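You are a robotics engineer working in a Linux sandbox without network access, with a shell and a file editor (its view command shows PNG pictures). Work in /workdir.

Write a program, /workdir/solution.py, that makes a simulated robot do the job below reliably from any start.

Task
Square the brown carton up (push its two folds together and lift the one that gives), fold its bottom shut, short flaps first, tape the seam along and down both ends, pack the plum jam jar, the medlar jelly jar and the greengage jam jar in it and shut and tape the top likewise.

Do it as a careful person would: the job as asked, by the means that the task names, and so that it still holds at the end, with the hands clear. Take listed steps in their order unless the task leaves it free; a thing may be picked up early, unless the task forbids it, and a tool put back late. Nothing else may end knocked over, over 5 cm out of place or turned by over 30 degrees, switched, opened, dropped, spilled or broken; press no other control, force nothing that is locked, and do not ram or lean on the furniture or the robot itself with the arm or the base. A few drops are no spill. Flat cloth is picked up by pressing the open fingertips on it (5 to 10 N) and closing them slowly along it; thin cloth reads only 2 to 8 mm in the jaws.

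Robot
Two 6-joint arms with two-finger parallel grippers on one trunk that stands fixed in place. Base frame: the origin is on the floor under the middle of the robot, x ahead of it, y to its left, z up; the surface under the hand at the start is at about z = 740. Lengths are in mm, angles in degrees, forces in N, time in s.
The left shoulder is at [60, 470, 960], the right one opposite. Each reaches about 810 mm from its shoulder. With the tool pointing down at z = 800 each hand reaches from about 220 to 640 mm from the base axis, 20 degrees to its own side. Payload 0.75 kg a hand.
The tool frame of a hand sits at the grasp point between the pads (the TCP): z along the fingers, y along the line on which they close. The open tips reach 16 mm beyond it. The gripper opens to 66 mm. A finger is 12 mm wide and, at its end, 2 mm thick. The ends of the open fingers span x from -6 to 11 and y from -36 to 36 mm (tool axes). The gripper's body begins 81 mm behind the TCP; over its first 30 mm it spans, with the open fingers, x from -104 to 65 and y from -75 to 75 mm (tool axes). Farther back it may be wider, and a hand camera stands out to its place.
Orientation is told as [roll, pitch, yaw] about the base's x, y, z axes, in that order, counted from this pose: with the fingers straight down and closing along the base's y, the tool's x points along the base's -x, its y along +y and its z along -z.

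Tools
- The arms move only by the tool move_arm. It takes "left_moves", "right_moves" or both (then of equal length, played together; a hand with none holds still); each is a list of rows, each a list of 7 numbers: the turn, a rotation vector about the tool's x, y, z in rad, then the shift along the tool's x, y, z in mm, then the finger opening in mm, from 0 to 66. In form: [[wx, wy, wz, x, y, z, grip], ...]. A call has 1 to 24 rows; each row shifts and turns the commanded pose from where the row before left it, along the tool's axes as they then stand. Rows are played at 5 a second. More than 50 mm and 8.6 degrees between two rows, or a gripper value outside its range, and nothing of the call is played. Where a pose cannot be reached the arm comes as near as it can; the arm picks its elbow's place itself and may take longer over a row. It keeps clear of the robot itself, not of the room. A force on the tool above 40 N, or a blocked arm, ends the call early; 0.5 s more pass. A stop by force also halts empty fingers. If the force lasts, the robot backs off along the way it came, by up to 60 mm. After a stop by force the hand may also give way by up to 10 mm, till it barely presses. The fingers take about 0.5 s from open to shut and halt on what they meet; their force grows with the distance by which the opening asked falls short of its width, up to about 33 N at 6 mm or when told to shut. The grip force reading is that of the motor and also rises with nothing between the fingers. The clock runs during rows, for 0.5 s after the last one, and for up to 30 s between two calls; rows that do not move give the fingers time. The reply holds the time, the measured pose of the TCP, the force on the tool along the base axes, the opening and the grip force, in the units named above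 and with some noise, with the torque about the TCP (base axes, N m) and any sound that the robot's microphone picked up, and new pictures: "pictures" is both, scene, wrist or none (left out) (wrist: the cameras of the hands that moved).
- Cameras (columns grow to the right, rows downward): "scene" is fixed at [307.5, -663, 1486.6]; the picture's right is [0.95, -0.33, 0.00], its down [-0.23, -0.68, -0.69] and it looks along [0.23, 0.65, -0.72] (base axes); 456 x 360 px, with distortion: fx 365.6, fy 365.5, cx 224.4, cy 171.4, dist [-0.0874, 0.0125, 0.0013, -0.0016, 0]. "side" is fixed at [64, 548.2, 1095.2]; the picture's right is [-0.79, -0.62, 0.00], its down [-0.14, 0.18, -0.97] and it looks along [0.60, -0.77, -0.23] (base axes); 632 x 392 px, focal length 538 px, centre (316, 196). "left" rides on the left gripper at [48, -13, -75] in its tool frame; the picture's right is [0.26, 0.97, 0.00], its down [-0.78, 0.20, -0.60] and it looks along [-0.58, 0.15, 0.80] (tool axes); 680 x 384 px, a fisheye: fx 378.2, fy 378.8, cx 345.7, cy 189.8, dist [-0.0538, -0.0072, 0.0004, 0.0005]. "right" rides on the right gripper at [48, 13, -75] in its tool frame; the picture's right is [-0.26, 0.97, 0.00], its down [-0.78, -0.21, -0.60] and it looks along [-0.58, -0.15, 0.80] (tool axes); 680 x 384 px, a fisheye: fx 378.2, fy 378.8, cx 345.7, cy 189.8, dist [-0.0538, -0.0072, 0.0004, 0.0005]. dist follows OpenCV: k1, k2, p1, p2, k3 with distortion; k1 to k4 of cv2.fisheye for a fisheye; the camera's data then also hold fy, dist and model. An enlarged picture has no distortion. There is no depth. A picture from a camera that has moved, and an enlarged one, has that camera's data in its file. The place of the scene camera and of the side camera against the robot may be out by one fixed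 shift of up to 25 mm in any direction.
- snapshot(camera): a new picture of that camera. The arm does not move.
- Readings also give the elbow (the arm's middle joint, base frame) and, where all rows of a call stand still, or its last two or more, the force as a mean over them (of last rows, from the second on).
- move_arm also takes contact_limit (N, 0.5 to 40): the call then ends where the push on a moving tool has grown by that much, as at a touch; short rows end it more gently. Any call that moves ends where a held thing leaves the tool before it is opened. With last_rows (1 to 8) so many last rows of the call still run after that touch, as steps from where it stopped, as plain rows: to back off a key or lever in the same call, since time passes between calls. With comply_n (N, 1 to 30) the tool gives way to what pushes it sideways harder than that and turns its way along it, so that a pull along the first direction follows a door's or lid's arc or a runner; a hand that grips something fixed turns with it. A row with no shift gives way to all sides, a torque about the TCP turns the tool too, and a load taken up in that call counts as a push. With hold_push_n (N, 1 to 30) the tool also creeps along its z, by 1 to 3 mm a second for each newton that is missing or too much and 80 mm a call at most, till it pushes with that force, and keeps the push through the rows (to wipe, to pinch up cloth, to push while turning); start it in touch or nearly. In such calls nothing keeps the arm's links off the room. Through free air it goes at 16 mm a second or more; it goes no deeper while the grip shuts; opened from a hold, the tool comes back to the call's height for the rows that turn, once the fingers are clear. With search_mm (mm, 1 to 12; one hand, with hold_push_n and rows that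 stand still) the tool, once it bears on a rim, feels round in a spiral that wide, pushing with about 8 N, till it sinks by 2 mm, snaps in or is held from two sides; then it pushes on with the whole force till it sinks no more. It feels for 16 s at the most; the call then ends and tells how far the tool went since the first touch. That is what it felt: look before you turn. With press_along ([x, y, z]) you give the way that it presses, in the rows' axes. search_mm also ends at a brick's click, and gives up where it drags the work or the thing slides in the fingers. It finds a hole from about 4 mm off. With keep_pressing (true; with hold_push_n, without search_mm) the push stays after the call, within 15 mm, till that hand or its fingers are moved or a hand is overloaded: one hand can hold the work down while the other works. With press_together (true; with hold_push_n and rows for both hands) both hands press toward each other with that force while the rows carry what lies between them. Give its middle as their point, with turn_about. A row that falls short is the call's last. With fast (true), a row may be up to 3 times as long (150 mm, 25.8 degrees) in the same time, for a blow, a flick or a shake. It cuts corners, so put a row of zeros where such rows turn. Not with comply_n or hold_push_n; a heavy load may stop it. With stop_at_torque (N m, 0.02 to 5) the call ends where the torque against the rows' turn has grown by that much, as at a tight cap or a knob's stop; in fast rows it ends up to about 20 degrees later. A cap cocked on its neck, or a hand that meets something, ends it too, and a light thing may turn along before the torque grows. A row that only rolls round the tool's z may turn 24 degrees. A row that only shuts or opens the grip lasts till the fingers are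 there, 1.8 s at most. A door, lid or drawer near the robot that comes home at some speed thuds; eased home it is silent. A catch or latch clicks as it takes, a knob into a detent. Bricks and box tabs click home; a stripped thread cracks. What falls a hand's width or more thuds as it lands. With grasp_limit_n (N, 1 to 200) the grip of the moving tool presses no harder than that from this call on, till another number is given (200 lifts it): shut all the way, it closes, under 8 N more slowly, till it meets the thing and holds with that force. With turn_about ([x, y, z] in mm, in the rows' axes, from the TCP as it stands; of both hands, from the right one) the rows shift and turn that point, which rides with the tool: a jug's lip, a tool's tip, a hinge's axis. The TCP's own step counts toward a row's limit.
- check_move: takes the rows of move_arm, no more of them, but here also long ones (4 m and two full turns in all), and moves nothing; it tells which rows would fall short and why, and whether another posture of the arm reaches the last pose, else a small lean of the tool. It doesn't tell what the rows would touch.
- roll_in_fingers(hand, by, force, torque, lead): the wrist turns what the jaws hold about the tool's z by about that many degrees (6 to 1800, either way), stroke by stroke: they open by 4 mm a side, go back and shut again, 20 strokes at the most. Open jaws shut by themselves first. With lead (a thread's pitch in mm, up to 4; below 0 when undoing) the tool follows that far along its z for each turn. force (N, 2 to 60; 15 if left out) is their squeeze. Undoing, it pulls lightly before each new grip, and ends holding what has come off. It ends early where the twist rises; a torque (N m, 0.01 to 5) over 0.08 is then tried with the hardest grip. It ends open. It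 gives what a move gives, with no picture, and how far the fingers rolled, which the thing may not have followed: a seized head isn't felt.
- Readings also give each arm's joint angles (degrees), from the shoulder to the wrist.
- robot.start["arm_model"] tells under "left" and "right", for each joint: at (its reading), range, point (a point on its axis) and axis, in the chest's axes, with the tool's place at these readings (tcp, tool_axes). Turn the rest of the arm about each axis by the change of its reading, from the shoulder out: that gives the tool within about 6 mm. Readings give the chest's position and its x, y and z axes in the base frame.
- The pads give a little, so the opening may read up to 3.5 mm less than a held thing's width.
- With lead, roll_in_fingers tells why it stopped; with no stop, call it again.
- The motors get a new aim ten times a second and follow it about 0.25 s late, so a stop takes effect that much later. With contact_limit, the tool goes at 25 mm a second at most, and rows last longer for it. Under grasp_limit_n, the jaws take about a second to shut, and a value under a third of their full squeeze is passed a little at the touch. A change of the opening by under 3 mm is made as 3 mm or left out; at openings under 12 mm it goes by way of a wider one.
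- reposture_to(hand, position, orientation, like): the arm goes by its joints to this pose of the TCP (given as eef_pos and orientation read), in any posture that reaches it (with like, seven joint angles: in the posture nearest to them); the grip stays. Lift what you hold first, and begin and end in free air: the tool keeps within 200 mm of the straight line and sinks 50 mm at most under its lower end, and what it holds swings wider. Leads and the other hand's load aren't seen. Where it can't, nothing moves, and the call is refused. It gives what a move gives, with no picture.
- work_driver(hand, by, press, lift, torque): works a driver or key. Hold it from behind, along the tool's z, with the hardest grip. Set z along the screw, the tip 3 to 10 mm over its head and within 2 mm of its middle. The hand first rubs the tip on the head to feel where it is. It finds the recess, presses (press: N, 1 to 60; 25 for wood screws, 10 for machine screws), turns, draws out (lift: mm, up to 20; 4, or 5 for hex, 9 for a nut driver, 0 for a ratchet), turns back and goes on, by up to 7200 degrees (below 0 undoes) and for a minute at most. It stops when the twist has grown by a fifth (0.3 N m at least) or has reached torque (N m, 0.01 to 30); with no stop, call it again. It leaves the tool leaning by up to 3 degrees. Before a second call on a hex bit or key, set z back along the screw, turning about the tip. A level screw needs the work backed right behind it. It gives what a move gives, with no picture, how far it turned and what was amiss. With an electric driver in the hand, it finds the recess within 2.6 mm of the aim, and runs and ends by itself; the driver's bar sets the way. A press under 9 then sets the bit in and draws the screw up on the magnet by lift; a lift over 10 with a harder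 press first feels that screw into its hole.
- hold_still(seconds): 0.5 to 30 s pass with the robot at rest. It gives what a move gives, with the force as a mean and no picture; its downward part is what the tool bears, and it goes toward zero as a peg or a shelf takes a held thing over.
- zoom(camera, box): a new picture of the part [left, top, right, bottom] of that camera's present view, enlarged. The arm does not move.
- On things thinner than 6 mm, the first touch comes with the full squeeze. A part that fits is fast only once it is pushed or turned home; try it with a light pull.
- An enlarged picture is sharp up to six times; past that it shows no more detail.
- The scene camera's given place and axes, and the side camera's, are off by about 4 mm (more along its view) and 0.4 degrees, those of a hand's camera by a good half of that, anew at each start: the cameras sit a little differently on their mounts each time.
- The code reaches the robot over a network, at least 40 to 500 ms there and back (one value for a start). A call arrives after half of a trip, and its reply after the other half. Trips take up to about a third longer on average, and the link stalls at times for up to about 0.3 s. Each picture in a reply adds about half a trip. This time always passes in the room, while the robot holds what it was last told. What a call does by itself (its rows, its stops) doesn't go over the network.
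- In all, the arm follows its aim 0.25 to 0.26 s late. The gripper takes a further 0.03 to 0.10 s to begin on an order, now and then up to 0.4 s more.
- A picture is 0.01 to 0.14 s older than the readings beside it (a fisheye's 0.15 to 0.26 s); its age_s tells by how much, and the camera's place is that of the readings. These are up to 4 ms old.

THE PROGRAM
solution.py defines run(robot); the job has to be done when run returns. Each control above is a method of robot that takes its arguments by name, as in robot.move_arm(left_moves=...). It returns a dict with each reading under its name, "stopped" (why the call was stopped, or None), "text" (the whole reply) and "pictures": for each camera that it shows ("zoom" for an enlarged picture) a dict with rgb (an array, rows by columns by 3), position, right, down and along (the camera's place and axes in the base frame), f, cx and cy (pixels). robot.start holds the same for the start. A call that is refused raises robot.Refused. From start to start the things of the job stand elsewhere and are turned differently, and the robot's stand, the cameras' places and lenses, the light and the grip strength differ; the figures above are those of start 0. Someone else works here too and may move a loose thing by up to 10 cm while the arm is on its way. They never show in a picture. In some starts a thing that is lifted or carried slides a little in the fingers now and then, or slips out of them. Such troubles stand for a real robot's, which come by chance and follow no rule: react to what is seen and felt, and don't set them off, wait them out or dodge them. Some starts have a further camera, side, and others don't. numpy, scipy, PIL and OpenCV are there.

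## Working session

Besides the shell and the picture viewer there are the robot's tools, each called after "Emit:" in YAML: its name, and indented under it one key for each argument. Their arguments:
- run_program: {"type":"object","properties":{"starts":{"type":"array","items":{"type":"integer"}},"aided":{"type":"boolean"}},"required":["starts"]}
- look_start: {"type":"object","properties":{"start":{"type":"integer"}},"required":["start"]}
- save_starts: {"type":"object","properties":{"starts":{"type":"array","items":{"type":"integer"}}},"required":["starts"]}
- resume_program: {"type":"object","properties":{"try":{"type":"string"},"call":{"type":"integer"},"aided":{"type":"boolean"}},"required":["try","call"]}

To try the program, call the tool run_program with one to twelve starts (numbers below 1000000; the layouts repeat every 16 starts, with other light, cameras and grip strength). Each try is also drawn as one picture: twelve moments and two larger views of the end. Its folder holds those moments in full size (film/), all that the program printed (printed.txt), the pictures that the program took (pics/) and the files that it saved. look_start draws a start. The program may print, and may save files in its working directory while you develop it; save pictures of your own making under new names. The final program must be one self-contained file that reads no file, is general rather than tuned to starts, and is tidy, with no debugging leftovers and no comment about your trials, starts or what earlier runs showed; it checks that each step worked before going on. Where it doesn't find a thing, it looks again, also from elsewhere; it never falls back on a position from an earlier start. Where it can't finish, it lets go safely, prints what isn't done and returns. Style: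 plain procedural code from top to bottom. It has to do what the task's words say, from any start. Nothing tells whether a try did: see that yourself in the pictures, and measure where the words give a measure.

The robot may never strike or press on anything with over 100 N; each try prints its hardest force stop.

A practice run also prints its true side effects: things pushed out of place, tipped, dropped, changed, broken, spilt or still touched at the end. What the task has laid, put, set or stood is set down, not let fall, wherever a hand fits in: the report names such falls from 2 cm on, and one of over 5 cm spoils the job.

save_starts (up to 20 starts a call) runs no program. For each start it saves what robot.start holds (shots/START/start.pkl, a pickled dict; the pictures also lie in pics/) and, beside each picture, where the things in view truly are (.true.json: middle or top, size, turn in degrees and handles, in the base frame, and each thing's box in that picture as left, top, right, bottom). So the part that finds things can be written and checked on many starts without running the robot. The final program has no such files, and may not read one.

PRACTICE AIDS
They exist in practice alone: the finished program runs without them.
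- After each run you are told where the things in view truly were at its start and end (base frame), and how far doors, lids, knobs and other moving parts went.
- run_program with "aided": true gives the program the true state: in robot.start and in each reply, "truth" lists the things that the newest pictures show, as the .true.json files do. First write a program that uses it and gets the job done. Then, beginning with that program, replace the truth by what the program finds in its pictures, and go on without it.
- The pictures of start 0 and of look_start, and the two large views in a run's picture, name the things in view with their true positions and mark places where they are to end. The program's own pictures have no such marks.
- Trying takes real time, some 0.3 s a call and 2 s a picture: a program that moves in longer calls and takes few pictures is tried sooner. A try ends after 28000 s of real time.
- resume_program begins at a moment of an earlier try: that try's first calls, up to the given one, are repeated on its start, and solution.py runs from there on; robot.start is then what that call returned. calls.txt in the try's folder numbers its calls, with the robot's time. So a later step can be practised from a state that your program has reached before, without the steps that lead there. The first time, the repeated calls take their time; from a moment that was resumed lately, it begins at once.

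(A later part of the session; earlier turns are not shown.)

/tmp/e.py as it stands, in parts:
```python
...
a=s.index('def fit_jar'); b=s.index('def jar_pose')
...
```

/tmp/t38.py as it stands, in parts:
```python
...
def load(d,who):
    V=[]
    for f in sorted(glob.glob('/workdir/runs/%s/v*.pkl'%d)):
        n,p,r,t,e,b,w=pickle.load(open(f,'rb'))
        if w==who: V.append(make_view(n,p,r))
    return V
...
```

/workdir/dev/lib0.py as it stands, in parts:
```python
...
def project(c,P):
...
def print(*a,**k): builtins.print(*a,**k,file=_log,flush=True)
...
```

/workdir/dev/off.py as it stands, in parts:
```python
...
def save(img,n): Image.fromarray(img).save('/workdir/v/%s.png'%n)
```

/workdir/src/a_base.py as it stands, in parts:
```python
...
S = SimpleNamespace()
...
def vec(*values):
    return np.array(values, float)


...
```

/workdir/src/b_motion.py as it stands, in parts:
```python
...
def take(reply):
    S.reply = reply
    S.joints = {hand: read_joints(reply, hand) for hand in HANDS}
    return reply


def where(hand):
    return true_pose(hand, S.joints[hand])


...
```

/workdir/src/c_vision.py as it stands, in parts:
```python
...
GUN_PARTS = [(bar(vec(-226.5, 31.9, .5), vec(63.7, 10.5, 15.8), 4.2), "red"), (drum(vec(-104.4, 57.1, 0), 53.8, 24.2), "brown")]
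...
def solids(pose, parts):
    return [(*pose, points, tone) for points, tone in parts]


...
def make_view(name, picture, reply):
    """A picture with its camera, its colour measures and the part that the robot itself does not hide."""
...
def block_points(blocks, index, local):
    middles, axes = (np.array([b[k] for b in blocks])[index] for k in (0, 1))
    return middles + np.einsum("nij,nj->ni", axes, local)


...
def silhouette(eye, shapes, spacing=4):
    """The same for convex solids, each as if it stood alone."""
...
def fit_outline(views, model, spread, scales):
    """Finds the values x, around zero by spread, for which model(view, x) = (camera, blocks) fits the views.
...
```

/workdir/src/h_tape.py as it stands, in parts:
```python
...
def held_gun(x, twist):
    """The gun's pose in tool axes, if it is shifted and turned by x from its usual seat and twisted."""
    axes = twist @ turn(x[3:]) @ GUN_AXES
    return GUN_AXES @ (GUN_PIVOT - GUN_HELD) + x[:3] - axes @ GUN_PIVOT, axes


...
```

```bash
cd /workdir; cat dev/h.py dev/yt.py dev/mk.py dev/ed.py dev/dr.sh dev/fk.sh dev/vm.py dev/lib.py; for s in 0 13 17 20 23 27 6 9; do echo $s; ls runs/070_start$s | grep -v '^v[0-9]' | tr '\n' ' '; ls runs/070_start$s | grep -c '^v[0-9]'; wc -l runs/070_start$s/log.txt; done; du -sh runs; df -h /workdir
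```

```text
# ---------------------------------------------------------------- dev harness
import sys, pickle, builtins, base64, traceback, time
from PIL import Image
_log = open('log.txt', 'w')
def _f(a):
    if isinstance(a, dict): return ' '.join('%s:%s' % (k if not isinstance(k, tuple) else k[0][0] + 'tb'[k[1] < 0], _f(v)) for k, v in a.items())
    if isinstance(a, (list, tuple, np.ndarray)): return '(' + ' '.join(_f(x) for x in a) + ')'
    if isinstance(a, (float, np.floating)): return ('%.2f' % a).rstrip('0').rstrip('.') if abs(a) < 1 else ('%.1f' % a).replace('.0', '') if abs(a) < 20 else '%.0f' % a
    return str(a)
def note(*a): builtins.print(*[_f(x) for x in a], file=_log, flush=True)
D = SimpleNamespace(last={}, raw=[], n=0, T={}, flaps={}, square=2., fake=False)
def shot(cam, name):
    r = S.robot.snapshot(camera=cam); D.n += 1
    for t in r.get('truth') or []: D.T[t['name']] = t
    if not D.fake: Image.fromarray(r['pictures'][cam]['rgb']).save('%02d_%s.png' % (D.n, name))
    return r
def true_box(T):
    for n, t in T.items():
        w = n.split()
        if n.endswith('wall'): D.square = 180 - t['now'] if 'back' in n else t['now']
        if n.endswith('flap'): D.flaps[w[2], 1 if w[3] == 'top' else -1] = t['now']
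    box = carton(np.zeros(3), np.eye(3), D.square, D.flaps); a = []; b = []
    for n, t in T.items():
        w = n.split()
        if n == 'brown carton' or n.endswith('wall'): a.append(wall_frame(box, w[2] if len(w) > 2 else 'front')[0]); b.append(t['centre'])
        if n.endswith('flap'):
            k = w[2], 1 if w[3] == 'top' else -1; H = hinge(box, *k); a += [H[0], on_flap(H, D.flaps[k], 35.3, -CARD / 2)]; b += [t['pivot'], t['centre']]
    if len(a) < 4: return None
    a = np.array(a); b = np.array(b); R = Rotation.align_vectors(b - b.mean(0), a - a.mean(0))[0].as_matrix()
    return carton(b.mean(0) - R @ a.mean(0), R, D.square, D.flaps)
def show(box): return 'C', np.round(box.middle), 'yaw', azimuth(box.axes[:, 0]), 'up', np.round(box.axes[:, 1] * 57.3), 'sq', box.square, {k: round(v) for k, v in box.flaps.items() if abs(v) > 2.5}
def truth(tag, cams=('side',), hands=HANDS):
    if D.fake: return getattr(S, 'box', None)
    D.T = {} if cams else dict(D.last)
    for c in cams:
        try: shot(c, tag)
        except S.robot.Refused: shot('scene', tag)
    box = true_box(D.T)
    note(tag, *(show(box) if box else ()), *[x for h in hands for x in (h[0].upper(), np.round(lag(h)), np.round(S.reply[h + '_ft_force']), round(width(h)))])
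    return box
def zoom_at(cam, P, rad, name):
    if D.fake: return
    r = S.robot.snapshot(camera=cam); v = make_view(cam, r['pictures'][cam], S.reply); u = project(v, P); k = v.focal[0] * rad / norm(P - v.position); H, W = v.rgb.shape[:2]
    r = S.robot.zoom(camera=cam, box=[int(b) for b in (max(0, u[0] - k * W / H), max(0, u[1] - k), min(W, u[0] + k * W / H), min(H, u[1] + k))]); D.n += 1
    Image.fromarray(r['pictures']['zoom']['rgb']).save('%02d_%s.png' % (D.n, name))
def checkpoint(name):
    S.ck=name; wait(.5); name=str(name); note('CK', name, 't', str(S.reply['time_s']))
    pickle.dump(({k: v for k, v in vars(S).items() if k != 'robot'}, D.flaps, D.square), open('ck_%s.pkl' % name, 'wb'))
def keep(name, obj):
    if not D.fake: pickle.dump(obj, open(name + '.pkl', 'wb'))
_play0=play; SERVO=[]
def play(track, **o):
    r=_play0(track, **o); who=sys._getframe(1).f_code.co_name
    if r: SERVO.extend((who,h,S.aim[h],S.lead[h],S.trim[h].copy(),S.joints[h],S.reply[h+'_ft_force'],S.push[h],S.reply[h+'_wrist_torque'],S.command[h]) for h in track[0])
    return r
def look(name):
    wait(.5); r=S.robot.snapshot(camera=name); v=make_view(name,r['pictures'][name],S.reply); D.n+=1
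    D.last={**(D.last if D.n-getattr(D,'lastn',0)==1 else {}),**{t['name']:t for t in r.get('truth') or []}}; D.lastn=D.n
    keep('v%03d'%D.n,(name,r['pictures'][name],{k:x for k,x in S.reply.items() if k not in('pictures','truth')},r.get('truth'),S.errors,getattr(S,'box',None),sys._getframe(1).f_code.co_name))
    return v
def resumed():
    if not STATE: return 0
    s, D.flaps, D.square = pickle.loads(base64.b64decode(STATE)); vars(S).update(s); take(S.robot.start); return S.ck
_run=run
def run(robot):
    try:
        if 'experiment' in globals(): begin(robot); S.tries=0; resumed(); experiment()
        else: _run(robot)
    except Exception: note(*[l.strip() for l in traceback.format_exc().split('\n') if l.strip(' ~^')][-9:]) if not D.fake else traceback.print_exc()
    keep('servo',SERVO)
OFF=vec(5,-1.5,0)
def roller_truth():
    if D.fake or (aimed('right')[0]-S.box.middle)@seam()[0]>-235 or S.push['right']@seam()[0]<1: return
    D.T={}; shot('side','t')
    if 'red tape gun' not in D.T: shot('scene','t')
    t=D.T.get('red tape gun'); b=true_box(D.T)
    if not t or not b: return
    c,h=np.array(t['centre']),np.array(t['handles'][0]); p,R=where('right'); O0,G0=held_gun(S.seat,twist_of(R,S.push['right'])); O0=p+R@O0; G0=R@G0
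    def f(x):
        G=turn(x)@G0; return np.r_[(G@vec(93.4,17,0)-(c-h)),np.degrees(np.arccos(G[2,2]))-t['tilt'],x*.02]
    G=turn(least_squares(f,np.zeros(3)).x)@G0; r=c-G@vec(-138.5,50.5,-1)
    a=unit(level(b.axes[:,0])); a=a*np.sign(a@heading(-20)); B=np.array([a,Z,np.cross(a,Z)]); u,v,w=(B@G).T
    note('   TRUE roller',np.round(B@(r-b.middle-Z*49.75)),'e',np.degrees(np.arctan2(-u[1],u[0])),'axis',np.degrees(w[:2]),'model err',np.round(B@(O0-S.box.middle-r+b.middle)),'box',np.round(B@(b.middle-S.box.middle)),wrap(azimuth(a)-azimuth(seam()[0])))
def fake_hooks():
    global see_gun
    see_gun=lambda:1
"""python3 dev/mk.py EXP1,EXP2 [runs/X/ck_name.pkl] : builds the dev solution.py, prints the resume call"""
import sys,glob,pickle,base64,os,re
src=''.join(open(f).read() for f in sorted(glob.glob('/workdir/src/[a-y]_*.py')))
state=''
if len(sys.argv)>2:
    s=pickle.load(open(sys.argv[2],'rb')); t=s[0]['reply']['time_s']; pickle.dump(s,open('/tmp/ck.pkl','wb')); s[0].pop('reply'); state=base64.b64encode(pickle.dumps(s)).decode()
    d=os.path.dirname(sys.argv[2]); c=[l.split()[0] for l in open(d+'/calls.txt') if abs(float(l.split()[1])-t)<.06]; print('resume',os.path.basename(d),c)
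open('/workdir/solution.py','w').write(src+open('/workdir/dev/h.py').read()+'STATE=%r\n'%state+''.join(open('/workdir/dev/%s.py'%f).read() for f in sys.argv[1].split(',')))
def sub(f,a,b,n=1):
    f='/workdir/'+(f if '/' in f else [x for x in __import__('glob').glob('src/*.py',root_dir='/workdir') if x[4:].startswith(f)][0])
    s=open(f).read(); assert s.count(a)>=1,(f,a); assert n==0 or s.count(a)==n,(f,a,s.count(a)); open(f,'w').write(s.replace(a,b))
for s in ${@:-0 6 13 14}; do echo == $s; python3 dev/dry.py 063_start$s 2>&1 | grep -E "HIT|posture|Trouble|Error|REACH|line " | sed -E 's/. carton:-[0-9]+ //g' | grep -E "^HIT (. |arms)|^[^H]" | cut -c1-130 | sort | uniq -c | sort -rn | head -24; done
cd /workdir; sed 's/^run(Fake())/def survey(*a,**k): pass\nrun(Fake())/' dev/fake.py > /tmp/fake2.py; python3 /tmp/fake2.py 2>&1 | cut -c1-170
"""python3 dev/vm.py RUN caller cols scale [first last] : montage of saved views by caller -> v/a.png"""
import sys,glob,pickle,numpy as np
from PIL import Image
d,who,cols,sc=sys.argv[1],sys.argv[2],int(sys.argv[3]),float(sys.argv[4]); ims=[]
exec(open('/workdir/dev/lib.py').read())
for f in sorted(glob.glob('/workdir/runs/%s/v*.pkl'%d)):
    x=pickle.load(open(f,'rb'))
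    if x[-1] in who.split(',') or f[-7:-4] in who.split(','): ims.append(x[1]['rgb']); print(f[-8:],x[0],x[2]['time_s'],end='; ')
if len(sys.argv)>5: ims=ims[int(sys.argv[5]):int(sys.argv[6])]
w,h=int(680*sc),int(384*sc); M=Image.new('RGB',(w*cols,h*((len(ims)+cols-1)//cols)))
for i,im in enumerate(ims): M.paste(Image.fromarray(im).resize((w,h),Image.LANCZOS),(i%cols*w,i//cols*h))
M.save('/workdir/v/a.png')
import glob,pickle,sys
exec(''.join(open(f).read() for f in sorted(glob.glob('/workdir/src/[a-y]_*.py'))))
def note(*a): pass
from PIL import Image
np.set_printoptions(precision=1,suppress=True,linewidth=150)
S.errors={h:np.zeros((3,6)) for h in HANDS}; S.load={h:np.zeros((0,4)) for h in HANDS}; S.things={}
def refresh(v):
    "recompute the colour measures of an old view"
    import inspect
    pic=dict(rgb=v.rgb,position=v.position,right=v.axes[:,0],down=v.axes[:,1],along=v.axes[:,2],f=1,cx=0,cy=0)
    rep=pickle.load(open('/workdir/shots/0/start.pkl','rb')); w=make_view('scene',pic,rep); v.tones=w.tones; v.light=w.light; return v
0
22_dragged.png 43_squeezed.png 44_opening.png 45_opening.png 46_opening.png 47_left out.png 48_overbent.png 52_upended.png calls.txt ck_1.pkl ck_2.pkl ck_3.pkl ck_4.pkl ck_5.pkl film.png log.txt printed.txt servo.pkl solution.py 60
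69 runs/070_start0/log.txt
13
28_dragged.png 31_dragged.png 34_dragged.png 37_dragged.png 58_squeezed.png 59_opening.png 60_opening.png 61_opening.png 62_left out.png 63_overbent.png 68_squeezed.png 69_opening.png 70_left out.png 71_overbent.png calls.txt ck_1.pkl ck_2.pkl ck_3.pkl ck_4.pkl film.png log.txt printed.txt servo.pkl solution.py 73
101 runs/070_start13/log.txt
17
102_held.png 106_t.png 108_t.png 109_t.png 111_t.png 113_t.png 126_held.png 130_t.png 132_t.png 133_t.png 135_t.png 137_t.png 151_held.png 155_t.png 157_t.png 158_t.png 160_t.png 162_t.png 174_held.png 178_t.png 180_t.png 181_t.png 183_t.png 185_t.png 197_held.png 201_t.png 203_t.png 204_t.png 206_t.png 208_t.png 222_held.png 226_t.png 228_t.png 229_t.png 231_t.png 233_t.png 245_held.png 249_t.png 24_dragged.png 251_t.png 252_t.png 254_t.png 256_t.png 268_held.png 272_t.png 274_t.png 275_t.png 277_t.png 279_t.png 27_dragged.png 293_held.png 297_t.png 299_t.png 300_t.png 302_t.png 304_t.png 316_held.png 320_t.png 322_t.png 323_t.png 325_t.png 327_t.png 336_carried.png 344_held.png 348_t.png 350_t.png 351_t.png 353_t.png 355_t.png 364_carried.png 48_squeezed.png 49_opening.png 50_opening.png 51_opening.png 52_left out.png 53_overbent.png 57_upended.png 62_short held.png 63_wedged.png 64_left long.png 65_right long.png 70_carried.png 78_held.png 82_t.png 84_t.png 85_t.png 87_t.png 89_t.png calls.txt ck_1.pkl ck_2.pkl ck_3.pkl ck_4.pkl ck_5.pkl ck_6.pkl ck_7.pkl film.png log.txt printed.txt servo.pkl solution.py 368
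693 runs/070_start17/log.txt
20
100_t.png 102_t.png 114_held.png 118_t.png 120_t.png 121_t.png 123_t.png 125_t.png 137_held.png 141_t.png 143_t.png 144_t.png 146_t.png 148_t.png 162_held.png 166_t.png 168_t.png 169_t.png 171_t.png 173_t.png 185_held.png 189_t.png 191_t.png 192_t.png 194_t.png 196_t.png 208_held.png 212_t.png 214_t.png 215_t.png 217_t.png 219_t.png 228_held.png 232_t.png 234_t.png 235_t.png 237_t.png 239_t.png 248_carried.png 256_held.png 260_t.png 262_t.png 263_t.png 265_t.png 267_t.png 276_carried.png 281_in.png 284_in.png 287_in.png 28_dragged.png 293_carried.png 298_short held.png 299_wedged.png 300_left long.png 301_right long.png 319_held.png 323_t.png 325_t.png 326_t.png 328_t.png 330_t.png 342_held.png 346_t.png 348_t.png 349_t.png 351_t.png 353_t.png 370_held.png 374_t.png 376_t.png 377_t.png 379_t.png 381_t.png 51_squeezed.png 52_opening.png 53_opening.png 54_opening.png 55_left out.png 56_overbent.png 60_upended.png 65_short held.png 66_wedged.png 71_carried.png 80_short held.png 81_wedged.png 82_left long.png 83_right long.png 91_held.png 95_t.png 97_t.png 98_t.png calls.txt ck_1.pkl ck_2.pkl ck_3.pkl ck_4.pkl ck_5.pkl ck_6.pkl ck_7.pkl ck_8.pkl ck_9.pkl film.png log.txt printed.txt servo.pkl solution.py 304
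620 runs/070_start20/log.txt
23
101_held.png 52_dragged.png 55_dragged.png 76_squeezed.png 77_opening.png 78_opening.png 79_opening.png 80_left out.png 81_overbent.png 85_upended.png 90_short held.png 91_wedged.png 92_left long.png 93_right long.png calls.txt ck_1.pkl ck_2.pkl ck_3.pkl ck_4.pkl ck_5.pkl ck_6.pkl film.png log.txt printed.txt servo.pkl solution.py 129
183 runs/070_start23/log.txt
27
22_dragged.png 27_dragged.png 48_squeezed.png 49_opening.png 50_opening.png 51_opening.png 52_left out.png 53_overbent.png 58_squeezed.png 59_opening.png 60_left out.png 61_overbent.png 66_squeezed.png 67_opening.png 68_left out.png 69_overbent.png 74_squeezed.png 75_opening.png 76_left out.png 77_overbent.png 80_dragged.png 85_squeezed.png 86_opening.png 87_left out.png 88_overbent.png calls.txt ck_1.pkl ck_2.pkl ck_3.pkl ck_4.pkl film.png log.txt printed.txt servo.pkl solution.py 79
116 runs/070_start27/log.txt
6
101_t.png 103_t.png 104_t.png 106_t.png 108_t.png 121_held.png 125_t.png 127_t.png 128_t.png 130_t.png 132_t.png 145_held.png 149_t.png 151_t.png 152_t.png 154_t.png 156_t.png 186_held.png 190_t.png 192_t.png 193_t.png 195_t.png 197_t.png 215_held.png 219_t.png 221_t.png 222_t.png 224_t.png 226_t.png 244_held.png 248_t.png 250_t.png 251_t.png 253_t.png 255_t.png 268_held.png 272_t.png 274_t.png 275_t.png 277_t.png 279_t.png 34_dragged.png 55_squeezed.png 56_opening.png 57_opening.png 58_opening.png 59_left out.png 60_overbent.png 64_upended.png 73_short held.png 74_wedged.png 81_carried.png 86_short held.png 87_wedged.png 88_left long.png 89_right long.png 97_held.png calls.txt ck_1.pkl ck_2.pkl ck_3.pkl ck_4.pkl ck_5.pkl ck_6.pkl film.png log.txt printed.txt servo.pkl solution.py 223
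440 runs/070_start6/log.txt
9
106_held.png 110_t.png 112_t.png 113_t.png 115_t.png 117_t.png 129_held.png 133_t.png 135_t.png 136_t.png 138_t.png 140_t.png 154_held.png 158_t.png 160_t.png 161_t.png 163_t.png 165_t.png 177_held.png 181_t.png 183_t.png 184_t.png 186_t.png 188_t.png 200_held.png 204_t.png 206_t.png 207_t.png 209_t.png 211_t.png 229_held.png 233_t.png 235_t.png 236_t.png 238_t.png 240_t.png 252_held.png 256_t.png 258_t.png 259_t.png 261_t.png 263_t.png 275_held.png 279_t.png 281_t.png 282_t.png 284_t.png 286_t.png 300_held.png 304_t.png 306_t.png 307_t.png 309_t.png 311_t.png 323_held.png 327_t.png 329_t.png 330_t.png 332_t.png 334_t.png 346_held.png 350_t.png 352_t.png 353_t.png 355_t.png 357_t.png 371_held.png 375_t.png 377_t.png 378_t.png 37_dragged.png 380_t.png 382_t.png 394_held.png 398_t.png 400_t.png 401_t.png 403_t.png 405_t.png 417_held.png 421_t.png 423_t.png 424_t.png 426_t.png 428_t.png 442_held.png 446_t.png 448_t.png 449_t.png 451_t.png 453_t.png 465_held.png 469_t.png 471_t.png 472_t.png 474_t.png 476_t.png 488_held.png 492_t.png 494_t.png 495_t.png 497_t.png 499_t.png 510_carried.png 518_held.png 522_t.png 524_t.png 525_t.png 527_t.png 529_t.png 538_carried.png 543_in.png 546_in.png 555_in.png 561_carried.png 566_short held.png 567_wedged.png 568_left long.png 569_right long.png 582_held.png 586_t.png 588_t.png 589_t.png 58_squeezed.png 591_t.png 593_t.png 59_opening.png 605_held.png 609_t.png 60_opening.png 611_t.png 612_t.png 614_t.png 616_t.png 61_opening.png 62_left out.png 633_held.png 637_t.png 639_t.png 63_overbent.png 640_t.png 642_t.png 644_t.png 67_upended.png 72_short held.png 73_wedged.png 74_left long.png 75_right long.png 83_held.png 87_t.png 89_t.png 90_t.png 92_t.png 94_t.png calls.txt ck_1.pkl ck_2.pkl ck_3.pkl ck_4.pkl ck_5.pkl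 ck_6.pkl ck_7.pkl ck_8.pkl ck_9.pkl film.png log.txt printed.txt servo.pkl solution.py 506
1115 runs/070_start9/log.txt
2.9G	runs
Filesystem      Size  Used Avail Use% Mounted on
/dev/vda        252G  4.6G   77G   6% /
```

```bash
cd /workdir; grep -nE "^(tape|CK|TROUBLE|gun|held)" runs/070_start17/log.txt | cut -c1-170 | head -70; sed -n '/CK 6/,$p' runs/070_start17/log.txt | head -52 | cut -c1-190
```

```text
3:CK 1 t 132.7
12:CK 2 t 229.2
24:CK 3 t 433.6
47:CK 4 t 512.4
53:CK 5 t 564.0
61:CK 6 t 684.5
66:gun (473 -608 29) (0.75 0.41 -7.4) 0.99 (473 -614 769) 28
67:gun (477 -610 28) (3.9 -2 -0.45) 0.96 (473 -614 769) 28
73:held C (368 -110 859) yaw -26 up (0 0 -57) sq 90 bb:90 fb:90 lb:90 bt:-6 ft:7 rb:90 L (-4 -3 1) (-5 1 20) 24 R (2 1 3) (-2 -1 -4) 22
107:tape (-3 -2 -1 -0 -1 -1 -1 -0)
108:tape (-1 -2 -0 0 -0 -2 -2 -2)
109:tape (-0 -0 0 74 76 74 72 72 71 73 77 79 78)
110:tape (-0 0 0 62 67 70 71 67 65 68 73 74 0)
111:gun (478 -605 28) (0.99 -1.7 4.4) 1 (478 -611 769) 28
112:gun (481 -607 28) (3.3 -1.3 -0.12) 0.94 (478 -611 769) 28
117:held C (371 -104 859) yaw -26 up (-0 0 -57) sq 90 bb:90 fb:90 lb:90 ft:3 rb:90 L (-6 -2 1) (-9 10 22) 24 R (3 2 3) (2 2 -5) 22
151:tape (-8 -8 -7 -7 -7 -6 -2 -1)
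152:tape (1 1 -1 1 0 1 0 -1)
153:tape (0 0 0 76 77 75 74 72 72 75 78 79 0)
154:tape (0 0 60 65 70 72 72 70 69 71 74 0 0)
155:gun (477 -602 29) (0.05 -2.4 4.8) 1 (478 -608 769) 29
156:gun (481 -603 29) (3.7 -1.2 -0.16) 0.94 (478 -608 769) 29
161:held C (372 -108 859) yaw -26 up (-0 0 -57) sq 90 bb:90 fb:90 lb:90 ft:4 rb:90 L (-6 -3 1) (-8 5 20) 24 R (1 1 4) (-3 -0 -5) 22
194:tape (100 98 97 99 96 100 100 101)
195:tape (-0 -0 0 74 76 75 72 72 73 74 77 80 79)
196:tape (-0 0 0 62 67 71 73 67 65 70 73 74 0)
197:TROUBLE tape_seam the tape does not cover the seam and both ends t 1384.5
200:gun (477 -601 28) (0.01 -1.3 4.5) 1 (477 -607 769) 28
201:gun (480 -602 28) (3 -1.5 -0.09) 0.93 (477 -607 769) 28
206:held C (375 -103 859) yaw -26 up (-0 0 -57) sq 90 bb:90 fb:90 lb:90 ft:3 rb:90 L (-6 -3 2) (-3 -3 24) 24 R (2 1 4) (3 1 -5) 22
240:tape (103 102 101 98 99 99 99 101)
241:tape (-0 -0 0 74 76 75 72 73 73 72 76 79 79)
242:tape (-0 0 0 62 66 69 71 67 66 68 72 75 0)
243:gun (480 -602 28) (-1.2 -2 4.4) 1 (480 -607 769) 28
244:gun (483 -603 28) (3.4 -1.5 -0.16) 0.97 (480 -607 769) 28
249:held C (376 -105 859) yaw -26 up (-0 0 -57) sq 90 bb:90 fb:90 lb:90 ft:3 rb:90 L (-5 -3 1) (-6 4 24) 25 R (2 3 3) (-2 -1 -4) 22
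283:tape (100 101 99 99 96 98 100 101)
284:tape (-0 -0 0 75 77 74 73 73 72 74 76 79 80)
285:tape (-0 0 0 63 67 71 71 66 66 70 73 76 0)
286:gun (484 -601 29) (-0.79 -1.3 4.5) 1 (484 -607 769) 29
287:gun (487 -603 28) (3.2 -2.2 -0.1) 0.95 (484 -607 769) 29
292:held C (375 -108 859) yaw -26 up (-0 0 -57) sq 90 bb:90 fb:90 lb:90 bt:-4 ft:6 rb:90 L (-8 -4 1) (-8 -2 27) 25 R (2 1 4) (2 1 -4) 22
325:tape (98 96 97 96 97 99 100 101)
326:tape (-0 -0 0 73 76 75 72 71 72 73 77 79 78)
327:tape (-0 0 0 63 68 72 70 68 67 70 73 76 0)
328:TROUBLE tape_seam the tape does not cover the seam and both ends t 2034.7
331:gun (484 -600 29) (-1 -4 4.7) 1 (484 -606 769) 28
332:gun (487 -601 29) (3.5 -1.3 -0.15) 0.95 (484 -606 769) 28
337:held C (379 -106 859) yaw -26 up (-0 0 -57) sq 90 bb:90 fb:90 lb:90 ft:4 rb:90 L (-5 -3 2) (-8 7 22) 25 R (4 -1 3) (2 -0 -5) 22
370:tape (100 100 97 97 97 99 101 100)
371:tape (-0 -0 73 75 76 75 74 72 72 75 78 80 79)
372:tape (-0 0 0 63 67 70 69 65 65 69 72 75 0)
373:gun (476 -604 29) (-0.57 -0.16 5.2) 1 (477 -610 769) 29
374:gun (480 -605 29) (3.8 -1.4 -0.05) 0.95 (477 -610 769) 29
379:held C (381 -105 859) yaw -25 up (-0 0 -57) sq 90 bb:90 fb:90 lb:90 ft:3 rb:90 L (-7 -3 2) (-5 -2 20) 24 R (3 1 2) (-3 -1 -4) 22
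412:tape (94 94 96 99 98 99 99 101)
413:tape (-0 -0 0 75 77 74 72 73 73 75 79 80 79)
414:tape (-0 0 0 64 68 71 69 67 68 72 73 76 0)
415:gun (480 -600 29) (-1 -0.36 4.5) 1 (481 -606 769) 28
416:gun (483 -602 28) (3.5 -2.1 -0.33) 0.93 (481 -606 769) 28
421:held C (383 -111 859) yaw -22 up (-0 0 -57) sq 90 bb:90 fb:90 lb:90 ft:4 rb:90 L (-5 -3 2) (-6 -1 24) 24 R (2 1 -1) (3 1 -4) 22
454:tape (88 89 88 89 91 92 96 95)
455:tape (-0 -0 0 75 78 75 73 72 74 75 79 80 80)
456:tape (-0 0 0 62 68 72 71 69 71 72 73 77 0)
457:TROUBLE tape_seam the tape does not cover the seam and both ends t 2702.5
460:gun (476 -602 28) (-0.59 -2.1 4.3) 1 (476 -607 769) 28
461:gun (479 -603 28) (3.1 -1.3 -0.22) 0.96 (476 -607 769) 28
466:held C (384 -110 859) yaw -22 up (0 0 -57) sq 90 bb:90 fb:90 lb:90 ft:3 rb:90 L (-6 -2 2) (-8 -2 28) 24 R (2 -2 -2) (3 1 -5) 22
499:tape (96 95 95 96 97 98 99 99)
500:tape (-0 -0 0 76 79 75 74 73 75 77 79 80 78)
CK 6 t 684.5
recheck carry_box 0.96 1.6
carried C (372 -103 859) yaw -25 up (0 0 -57) sq 90 bb:49 fb:48 lb:87 rb:87 L (-0 -2 3) (-4 15 8) 66 R (1 -2 -0) (-2 -10 8) 66
survey 0.99 C (372 -100 857) yaw -25 up (-0 -0 -57) sq 90 fb:48 bb:49 lb:86 rb:88
  is C (372 -102 859) yaw -25 up (0 0 -57) sq 90 bb:49 fb:48 lb:87 rb:87
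gun (473 -608 29) (0.75 0.41 -7.4) 0.99 (473 -614 769) 28
gun (477 -610 28) (3.9 -2 -0.45) 0.96 (473 -614 769) 28
hold tape gun 22 (-0.93 0.09 -1.5)
   seat (-0.23 -1 -1 0.09 -1.7 0.57) 0.89
posture right -46 0 (23 17.7 69 34 60 -49)
   seat (-0.96 -1.7 -2.6 -0.64 -1.4 0.51) 0.89
recheck hold_long_flaps 0.73 2.8
held C (368 -110 859) yaw -26 up (0 0 -57) sq 90 bb:90 fb:90 lb:90 bt:-6 ft:7 rb:90 L (-4 -3 1) (-5 1 20) 24 R (2 1 3) (-2 -1 -4) 22
(124 -45 90) lag (-1 -1 0)
(116 -45 90 -5) lag (6 4 -1)
(116 -25 90 -5 -1) lag (7 -2 0)
(116 -6 90 -3 -1.5) lag (6 -1 -1)
(92 13 90 -2) lag (-5 -0 -4)
(84 12 90 -1.5 4) lag (-2 1 -2)
   seat (1 -1.6 -2.1 -1.8 0.49 0.04) 0.83
(8 12 89 -1.5 4) lag (-1 -1 -1)
posture left 18.1 0 (46 39 55 -145 -58 -50)
(-40 12 65 -1.5 3) lag (-3 3 -0)
   seat (-0.97 -1.9 -1.1 -2.2 4.3 4.9) 0.86
(-80 12 48 -1.5 3) lag (-0 0 -1)
(-120 -12 25 0 1) lag (-4 -0 -1)
   seat (-0.2 -1.8 1.1 -0.31 4.4 -1.1) 0.85
(-116 -12 25 5) lag (20 3 -2)
   TRUE roller (-85 15 -25) e 16.6 axis (10.8 4) model err (-7 -21 23) box (1 1 4) -0.66
   seat (-0.34 -2 0.9 0.41 -0.5 -9.2) 0.87
(-116 -14 25 6) lag (26 13 -4)
   TRUE roller (-84 13 -17) e 19.5 axis (5.2 0) model err (1 -4 12) box (1 1 4) -0.62
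(-116 -22 25 5.5 1) lag (26 17 -6)
   TRUE roller (-82 12 -15) e 18.2 axis (4 0) model err (1 -4 9) box (1 1 4) -0.59
   seat (0.74 -0.94 0.28 2.6 -1.1 -10.2) 0.89
(-116 -34 26 5.5 1) lag (24 21 -6)
   TRUE roller (-79 14 -13) e 16.4 axis (4 2) model err (-2 -11 3) box (1 1 4) -0.58
   seat (1.2 -0.54 0.46 4 -0.71 -13.8) 0.88
(-116 -48 29 5.5 1) lag (30 21 -6)
   TRUE roller (-65 15 5) e 15.5 axis (2.6 11.9) model err (-4 -18 -12) box (1 1 4) -0.55
   seat (1.4 -0.6 -1.3 1.6 4.2 -22) 0.9
(-123 -48 70 3) lag (29 44 4)
STOP stopped in row 9 (right hand): the arm was blocked; the commanded pose is now the measured one
(-150 30 60) lag (0 0 0)
survey 0.98 C (372 -100 858) yaw -26 up (-0 0 -57) sq 90 fb:90 bb:82 lb:86 rb:87
  is C (372 -103 859) yaw -26 up (-0 -0 -57) sq 90 bb:90 fb:90 lb:90 rb:90
tape (-3 -2 -1 -0 -1 -1 -1 -0)
tape (-1 -2 -0 0 -0 -2 -2 -2)
tape (-0 -0 0 74 76 74 72 72 71 73 77 79 78)
tape (-0 0 0 62 67 70 71 67 65 68 73 74 0)
gun (478 -605 28) (0.99 -1.7 4.4) 1 (478 -611 769) 28
gun (481 -607 28) (3.3 -1.3 -0.12) 0.94 (478 -611 769) 28
```

```bash
cd /workdir; for s in 9 6 20; do echo == $s; grep -E "^(tape|CK|TROUBLE|STOP|\(-116 -14|\(-116 -48)" runs/070_start$s/log.txt | sed -n '/CK 6/,$p' | cut -c1-110 | head -44; done
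```

```text
== 9
CK 6 t 872.2
(-116 -14 25 6) lag (-3 -1 1)
(-116 -48 29 5.5 1) lag (-3 -2 -0)
tape (102 100 99 100 100 103 106 105)
tape (-0 -0 68 69 72 73 73 70 69 67 70 72 74)
tape (-0 -0 0 55 61 64 67 66 62 63 68 70 0)
(-116 -14 25 6) lag (26 13 -2)
(-116 -48 29 5.5 1) lag (33 18 -3)
STOP stopped in row 8 (right hand): the arm was blocked; the commanded pose is now the measured one
tape (101 101 101 100 100 103 103 106)
tape (-0 -0 66 69 72 72 72 70 69 68 70 72 73)
tape (-0 0 0 56 61 65 68 67 61 63 68 70 0)
(-116 -14 25 6) lag (0 2 1)
(-116 -48 29 5.5 1) lag (-1 -2 0)
tape (100 102 99 102 102 103 104 105)
tape (-0 -0 66 68 71 72 72 69 69 67 69 73 72)
tape (-0 0 0 55 62 65 68 67 61 62 67 70 0)
TROUBLE tape_seam the tape does not cover the seam and both ends t 1479.3
(-116 -14 25 6) lag (2 -2 1)
(-116 -48 29 5.5 1) lag (-2 -4 2)
tape (95 96 95 95 97 98 99 100)
tape (-0 -0 65 68 71 73 71 70 68 67 69 72 73)
tape (-0 0 0 55 60 63 67 66 62 62 68 69 0)
(-116 -14 25 6) lag (1 0 0)
(-116 -48 29 5.5 1) lag (-0 -1 1)
tape (98 98 98 98 100 101 102 102)
tape (-0 -0 66 69 73 73 72 71 70 68 70 73 0)
tape (-0 0 0 50 55 60 63 63 59 61 65 68 0)
(-116 -14 25 6) lag (33 13 -3)
(-116 -48 29 5.5 1) lag (39 18 -4)
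tape (100 100 101 101 102 103 106 105)
tape (-0 -0 68 67 72 73 72 71 69 68 70 74 74)
tape (-0 0 0 56 61 64 67 66 61 65 68 68 0)
TROUBLE tape_seam the tape does not cover the seam and both ends t 2117.6
STOP stopped in row 10 (right hand): the held thing left the tool; the commanded pose is now the measured one
TROUBLE tape_seam the tape gun has slipped out of the fingers t 2159.1
(-116 -14 25 6) lag (3 -1 -1)
(-116 -48 29 5.5 1) lag (-0 -4 -0)
tape (93 92 94 93 94 97 99 99)
tape (-0 0 68 68 72 73 71 70 69 68 71 73 75)
tape (-0 0 0 56 62 65 68 64 65 67 69 69 0)
(-116 -14 25 6) lag (32 11 -4)
(-116 -48 29 5.5 1) lag (37 17 -6)
tape (91 93 93 94 95 95 97 97)
== 6
CK 6 t 837.5
(-116 -14 25 6) lag (26 12 -3)
(-116 -48 29 5.5 1) lag (31 17 -4)
STOP stopped in row 6 (right hand): the arm was blocked; the commanded pose is now the measured one
tape (-2 -0 -1 -0 0 0 0 -0)
tape (-12 -10 -9 -9 -8 -8 -9 -9)
tape (-0 -0 80 80 82 80 77 77 79 -8 -8 -6 -4)
tape (-0 0 0 67 77 78 75 70 68 -7 -7 -6 -0)
(-116 -14 25 6) lag (26 11 -4)
(-116 -48 29 5.5 1) lag (29 16 -6)
tape (-2 -2 0 -0 -0 1 1 -0)
tape (-11 -11 -9 -9 -8 -9 -7 -8)
tape (-0 -0 81 82 83 82 78 78 80 -7 -7 -6 -0)
tape (-0 0 0 69 77 78 76 75 74 -7 -6 -6 -0)
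(-116 -14 25 6) lag (29 10 -4)
(-116 -48 29 5.5 1) lag (34 16 -5)
tape (-3 -1 -1 -1 -0 -0 -0 -0)
tape (-11 -9 -9 -9 -8 -8 -8 -8)
tape (-0 -0 0 79 83 82 79 79 78 -7 -8 -6 -4)
tape (-0 0 0 67 76 78 77 74 74 -8 -6 -6 -0)
TROUBLE tape_seam the tape does not cover the seam and both ends t 1422.7
TROUBLE tape_seam the right arm cannot reach t 1469.3
STOP stopped in row 2 (right hand): the force on the tool passed its limit at 42 N (the readings are from afte
TROUBLE tape_seam the tape gun does not sit in the fingers as it should t 1541.5
TROUBLE tape_seam the tape gun does not sit in the fingers as it should t 1609.5
STOP stopped in row 2 (right hand): the held thing left the tool; the commanded pose is now the measured one
TROUBLE tape_seam the tape gun has slipped out of the fingers t 1623.4
(-116 -14 25 6) lag (26 11 -3)
(-116 -48 29 5.5 1) lag (29 17 -6)
tape (-4 -3 -1 -1 -1 -0 0 -0)
tape (-10 -10 -9 -9 -9 -8 -8 -8)
tape (-0 -0 0 79 82 81 78 77 78 -7 -7 -6 -3)
tape (-0 0 0 66 77 78 78 74 73 -7 -5 -5 -0)
TROUBLE tape_seam the tape gun does not sit in the fingers as it should t 1868.0
(-116 -14 25 6) lag (23 12 -5)
(-116 -48 29 5.5 1) lag (23 16 -6)
tape (-2 -2 -0 -1 -1 -1 -0 -1)
tape (-11 -10 -8 -9 -9 -9 -8 -8)
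tape (-0 -0 0 80 83 82 78 78 78 -7 -7 -6 -2)
tape (-0 0 0 67 77 79 79 74 72 -7 -6 -5 -0)
TROUBLE tape_seam the right arm cannot reach t 2122.4
(-116 -14 25 6) lag (22 11 -5)
(-116 -48 29 5.5 1) lag (21 17 -6)
STOP stopped in row 13 (right hand): the arm was blocked; the commanded pose is now the measured one
== 20
CK 6 t 923.1
(-116 -14 25 6) lag (-1 0 -0)
(-116 -48 29 5.5 1) lag (-0 -3 1)
tape (98 102 100 102 104 104 103 105)
tape (-0 0 69 70 72 69 71 71 68 70 73 75 0)
tape (-0 0 0 54 62 66 63 56 56 64 68 69 0)
(-116 -14 25 6) lag (28 11 -1)
(-116 -48 29 5.5 1) lag (33 23 -4)
STOP stopped in row 12 (right hand): the arm was blocked; the commanded pose is now the measured one
tape (100 108 103 101 106 107 112 104)
tape (-0 0 71 70 74 71 74 71 70 73 71 76 0)
tape (-0 0 0 52 60 65 65 57 57 61 69 70 0)
(-116 -14 25 6) lag (-0 2 0)
(-116 -48 29 5.5 1) lag (-1 -1 1)
tape (102 101 106 101 105 105 104 105)
tape (-0 -0 69 71 73 71 72 68 68 73 74 78 0)
tape (-0 0 0 55 62 65 62 56 58 64 69 71 0)
TROUBLE tape_seam the tape does not cover the seam and both ends t 1585.0
(-116 -14 25 6) lag (2 2 0)
(-116 -48 29 5.5 1) lag (-14 9 1)
tape (99 102 103 103 102 103 106 99)
tape (-0 0 69 72 73 73 72 73 70 72 73 77 0)
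tape (-0 0 0 54 63 66 62 58 57 63 69 69 0)
(-116 -14 25 6) lag (31 9 -2)
(-116 -48 29 5.5 1) lag (38 18 -5)
tape (103 102 102 99 97 101 98 97)
tape (-0 0 70 72 72 73 72 70 70 69 72 75 0)
tape (0 0 0 53 64 67 61 57 56 64 69 68 0)
(-116 -14 25 6) lag (5 4 -0)
(-116 -48 29 5.5 1) lag (-8 6 3)
TROUBLE tape_seam the tape gun does not sit in the fingers as it should t 2192.1
(-116 -14 25 6) lag (24 2 0)
(-116 -48 29 5.5 1) lag (29 12 -1)
tape (101 104 100 95 98 97 95 96)
tape (-0 0 72 72 73 74 72 72 70 71 72 77 0)
tape (-0 0 0 56 64 66 64 55 55 63 69 67 0)
(-116 -14 25 6) lag (1 -0 -0)
(-116 -48 29 5.5 1) lag (1 -1 1)
tape (93 95 96 94 96 99 94 96)
tape (70 78 80 79 80 77 74 73 72 69 65 62 66)
tape (30 29 29 27 28 29 28 31)
CK 7 t 2772.8
CK 8 t 3031.1
CK 9 t 3225.0
```

```bash
cd /workdir; sed -n '/CK 6/,$p' runs/070_start6/log.txt | head -32 | cut -c1-190; echo ...; sed -n '/CK 6/,$p' runs/070_start6/log.txt | sed -n '/t 1422.7/,/t 1623.4/p' | cut -c1-190
```

```text
CK 6 t 837.5
gun (473 -510 1.7) (1.1 -1.8 1.7) 0.99 (483 -506 769) 2
gun (474 -511 1.3) (0.5 -0.74 -0.32) 0.92 (483 -506 769) 2
hold tape gun 22 (-0.49 -0.2 -0.45)
   seat (0.3 -1.2 2.6 -0.1 3.6 0.11) 0.54
   seat (4 0.21 4.9 2.6 5.1 -7) 0.62
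recheck hold_long_flaps 0.78 4.4
held C (343 -102 859) yaw -21 up (-0 0 -57) sq 90 ft:3 lb:90 fb:90 bb:90 rb:90 L (-1 1 0) (-1 -5 26) 25 R (1 2 1) (2 2 -5) 22
(124 -45 90) lag (5 -2 4)
(116 -45 90 -5) lag (5 3 -2)
(116 -25 90 -5 -1) lag (5 -1 -2)
(116 -6 90 -3 -1.5) lag (-10 2 -9)
(92 13 90 -2) lag (-6 -5 -4)
(84 12 90 -1.5 4) lag (-4 -12 -2)
   seat (2.2 -1.1 4.1 -0.32 8.8 2.3) 0.87
(8 12 89 -1.5 4) lag (0 1 1)
posture left 21 0 (51 34 65 29 53 132)
(-40 12 65 -1.5 3) lag (-4 3 1)
   seat (1.5 -0.78 4.8 -0.43 8.9 4.8) 0.9
(-80 12 48 -1.5 3) lag (-1 1 -1)
(-120 -12 25 0 1) lag (-4 1 1)
   seat (0.18 -0.87 3.4 0.35 7.3 -1.9) 0.88
(-116 -12 25 5) lag (20 1 -1)
   TRUE roller (-78 14 -10) e 16.4 axis (7.1 5) model err (-15 -20 9) box (2 1 -5) -0.93
   seat (0.25 -0.8 3.3 0.89 2.6 -10.1) 0.86
(-116 -14 25 6) lag (26 12 -3)
   TRUE roller (-77 14 0) e 19.4 axis (1.5 2) model err (-4 -3 -3) box (2 1 -5) -0.93
(-116 -22 25 5.5 1) lag (25 16 -5)
   TRUE roller (-75 14 -1) e 17.6 axis (0.04 0) model err (-6 -5 -4) box (2 1 -5) -0.93
   seat (0.89 -0.42 3.4 3.1 3.5 -9.8) 0.88
(-116 -34 26 5.5 1) lag (25 16 -4)
   TRUE roller (-69 14 0) e 15.1 axis (1.7 4) model err (-10 -14 -5) box (2 1 -5) -0.93
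...
TROUBLE tape_seam the tape does not cover the seam and both ends t 1422.7
survey 0.96 C (334 -107 858) yaw -23 up (-0 0 -57) sq 90 fb:83 bb:84 lb:81 rb:81
  is C (341 -101 859) yaw -22 up (-0 0 -57) sq 90 lb:90 fb:90 bb:90 rb:90
gun (487 -508 361) (1.5 2.3 4.9) 0.97 (497 -504 769) 1
gun (488 -509 0.42) (1.9 -1.4 -0.46) 0.93 (497 -504 769) 1
hold tape gun 22 (-0.91 -0.74 -1.5)
   seat (-5.6 1.1 2.9 -3.3 17.7 0.99) 0.81
TROUBLE tape_seam the right arm cannot reach t 1469.3
STOP stopped in row 2 (right hand): the force on the tool passed its limit at 42 N (the readings are from after the stop); the commanded pose is now the measured one
survey 0.94 C (334 -107 857) yaw -23 up (-0 0 -57) sq 90 fb:84 bb:82 lb:81 rb:81
  is C (341 -101 859) yaw -22 up (-0 0 -57) sq 90 lb:90 fb:90 bb:90 rb:90
gun (485 -508 2.2) (0.15 -2.5 -1.8) 1 (496 -504 769) 3
gun (487 -509 1.8) (1.4 -0.75 -0.42) 0.92 (496 -504 769) 3
hold tape gun 22 (1.5 -0.64 1)
   seat (-0.6 -0.01 1 1.7 -3.2 -5.8) 0.4
TROUBLE tape_seam the tape gun does not sit in the fingers as it should t 1541.5
posture right 17 0 (-7.8 16.5 89 2.5 72 168)
survey 0.93 C (334 -107 857) yaw -23 up (-1 0 -57) sq 90 fb:85 bb:83 lb:81 rb:81
  is C (341 -101 859) yaw -22 up (-0 0 -57) sq 90 lb:90 fb:90 bb:90 rb:90
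gun (473 -507 1.7) (0.29 -1.2 1.7) 1 (484 -504 769) 2
gun (475 -509 1.3) (1.7 -1.8 -0.48) 0.93 (484 -504 769) 2
hold tape gun 22 (-1.5 -0.75 -0.8)
   seat (-0.05 -0.07 -0.16 2.7 3.9 -5.6) 0.36
TROUBLE tape_seam the tape gun does not sit in the fingers as it should t 1609.5
posture right 17.1 0 (-7.8 16.5 89 2.5 72 168)
STOP stopped in row 2 (right hand): the held thing left the tool; the commanded pose is now the measured one
TROUBLE tape_seam the tape gun has slipped out of the fingers t 1623.4
```

```bash
cd /workdir; cat dev/mont.py; python3 dev/mont.py 3 0.9 runs/070_start6/97_held.png runs/070_start6/101_t.png runs/070_start6/103_t.png runs/070_start17/82_t.png runs/070_start17/84_t.png runs/070_start17/89_t.png
```

```text
import sys,glob
from PIL import Image, ImageDraw
# usage: mont.py cols scale files...
cols=int(sys.argv[1]); sc=float(sys.argv[2]); fs=sys.argv[3:]
ims=[Image.open(f).convert('RGB') for f in fs]
ims=[i.resize((int(i.width*sc),int(i.height*sc)),Image.LANCZOS) for i in ims]
w=max(i.width for i in ims); h=max(i.height for i in ims)
M=Image.new('RGB',(w*cols,h*((len(ims)+cols-1)//cols)))
for k,i in enumerate(ims):
    d=ImageDraw.Draw(i); t=fs[k].split('/')[-1][:-4]; d.rectangle([0,0,6*len(t)+4,12],fill='black'); d.text((2,0),t,fill='yellow'); M.paste(i,((k%cols)*w,(k//cols)*h))
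M.save('/workdir/v/a.png')
```

View /workdir/v/a.png

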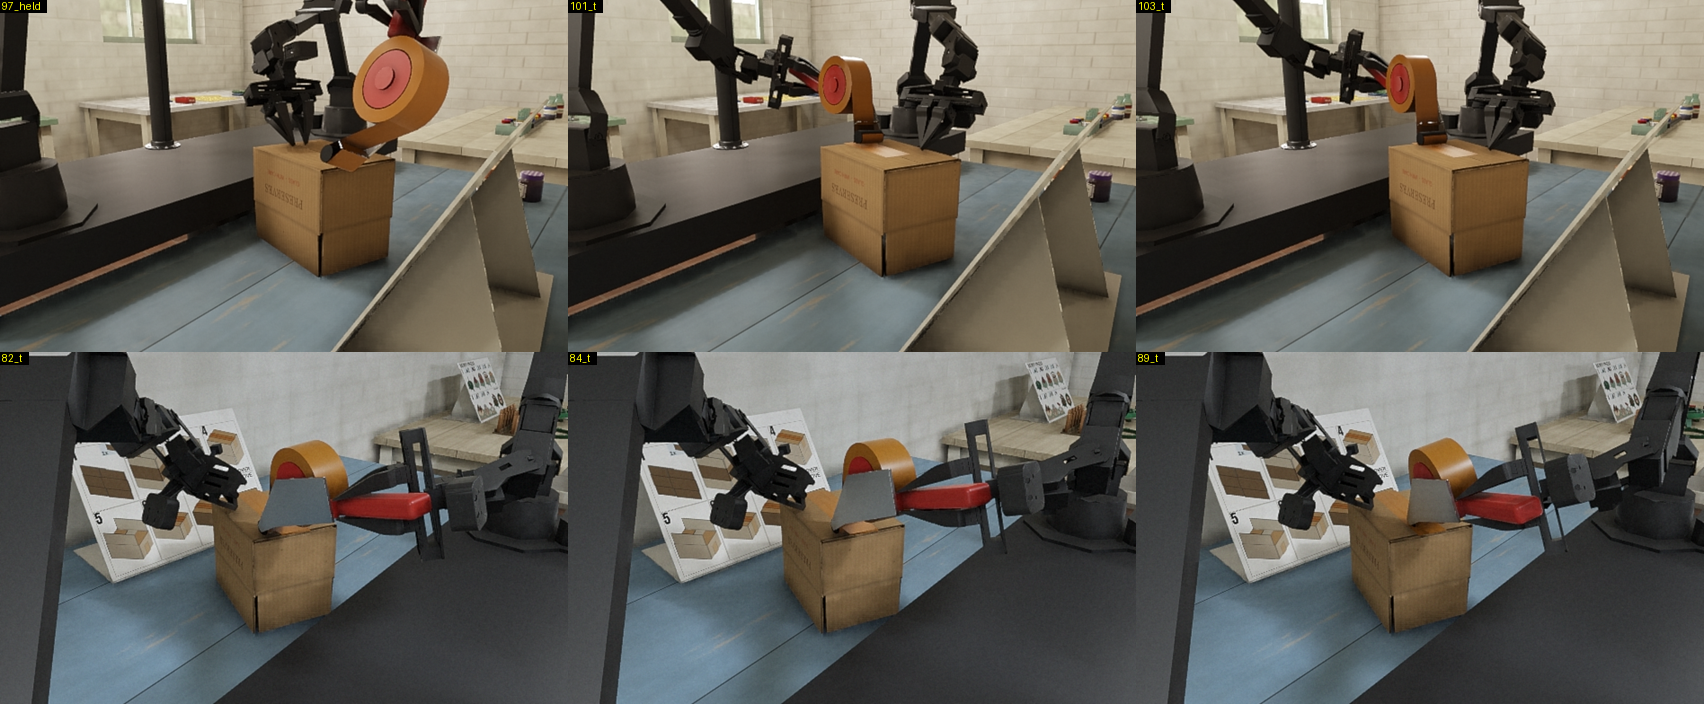

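```bash
cd /workdir; cat > dev/sg.py <<'EOF'
"""python3 dev/sg.py RUN first last : see_gun views with the fitted outline -> v/a.png"""
exec(open('/workdir/dev/lib.py').read())
d=sys.argv[1]; ims=[]
fs=[f for f in sorted(glob.glob('/workdir/runs/%s/v*.pkl'%d)) if pickle.load(open(f,'rb'))[-1]=='see_gun']
idx=eval(sys.argv[2])
for i in idx:
    name,pic,reply,tr,err,box,who=pickle.load(open(fs[i],'rb'))
    S.errors=err; take(reply); view=make_view(name,pic,reply); view.clear[:]=1
    p,R=where('right')
    def model(view,x):
        roller,axes=held_gun(x,np.eye(3)); return view,solids((p+R@roller,R@axes),GUN_PARTS)
    x,_,share=fit_outline([view],model,vec(4,2,4,5,5,8),(24,16,10,6,4,2.5,1.5,1.5))
    print(i,fs[i][-8:],reply['time_s'],x,round(share,2))
    im=view.rgb.copy(); b=model(view,x)[1]; index,local,outward,rim=silhouette(view.position,b)
    for u in project(view,block_points(b,index,local)): cv2.circle(im,tuple(u.astype(int)),1,(0,255,0),-1)
    t=np.dstack([view.tones['red'],view.tones['brown'],0*view.light])*255
    ims+= [im,t.astype(np.uint8)]
w,h=453,256; cols=4; M=Image.new('RGB',(w*cols,h*((len(ims)+cols-1)//cols)))
for i,im in enumerate(ims): M.paste(Image.fromarray(im).resize((w,h),Image.LANCZOS),(i%cols*w,i//cols*h))
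M.save('/workdir/v/a.png')
EOF
python3 dev/sg.py 070_start6 "[0,1,2,3,27,28,29,30]"
```

```text
0 v094.pkl 864.2 [ 0.3 -1.2  2.6 -0.1  3.6  0.1] 0.54
1 v095.pkl 875.3 [ 3.7 -0.3  5.1  3.5  4.8 -5.9] 0.63
2 v098.pkl 903.7 [ 2.3 -1.2  4.1 -0.1  8.8  0.4] 0.87
3 v099.pkl 927.9 [ 1.5 -0.8  4.7 -0.   8.9  0.6] 0.89
27 v168.pkl 1469.3 [-5.5  1.1  2.6 -3.  17.7  1.2] 0.79
28 v173.pkl 1541.5 [-0.6 -0.   1.   1.7 -3.3 -5.8] 0.4
29 v178.pkl 1609.5 [-0.1 -0.1 -0.1  2.7  3.9 -5.6] 0.37
30 v183.pkl 1678.8 [ 0.4 -1.3  2.7 -0.8  1.  -0.3] 0.5
```

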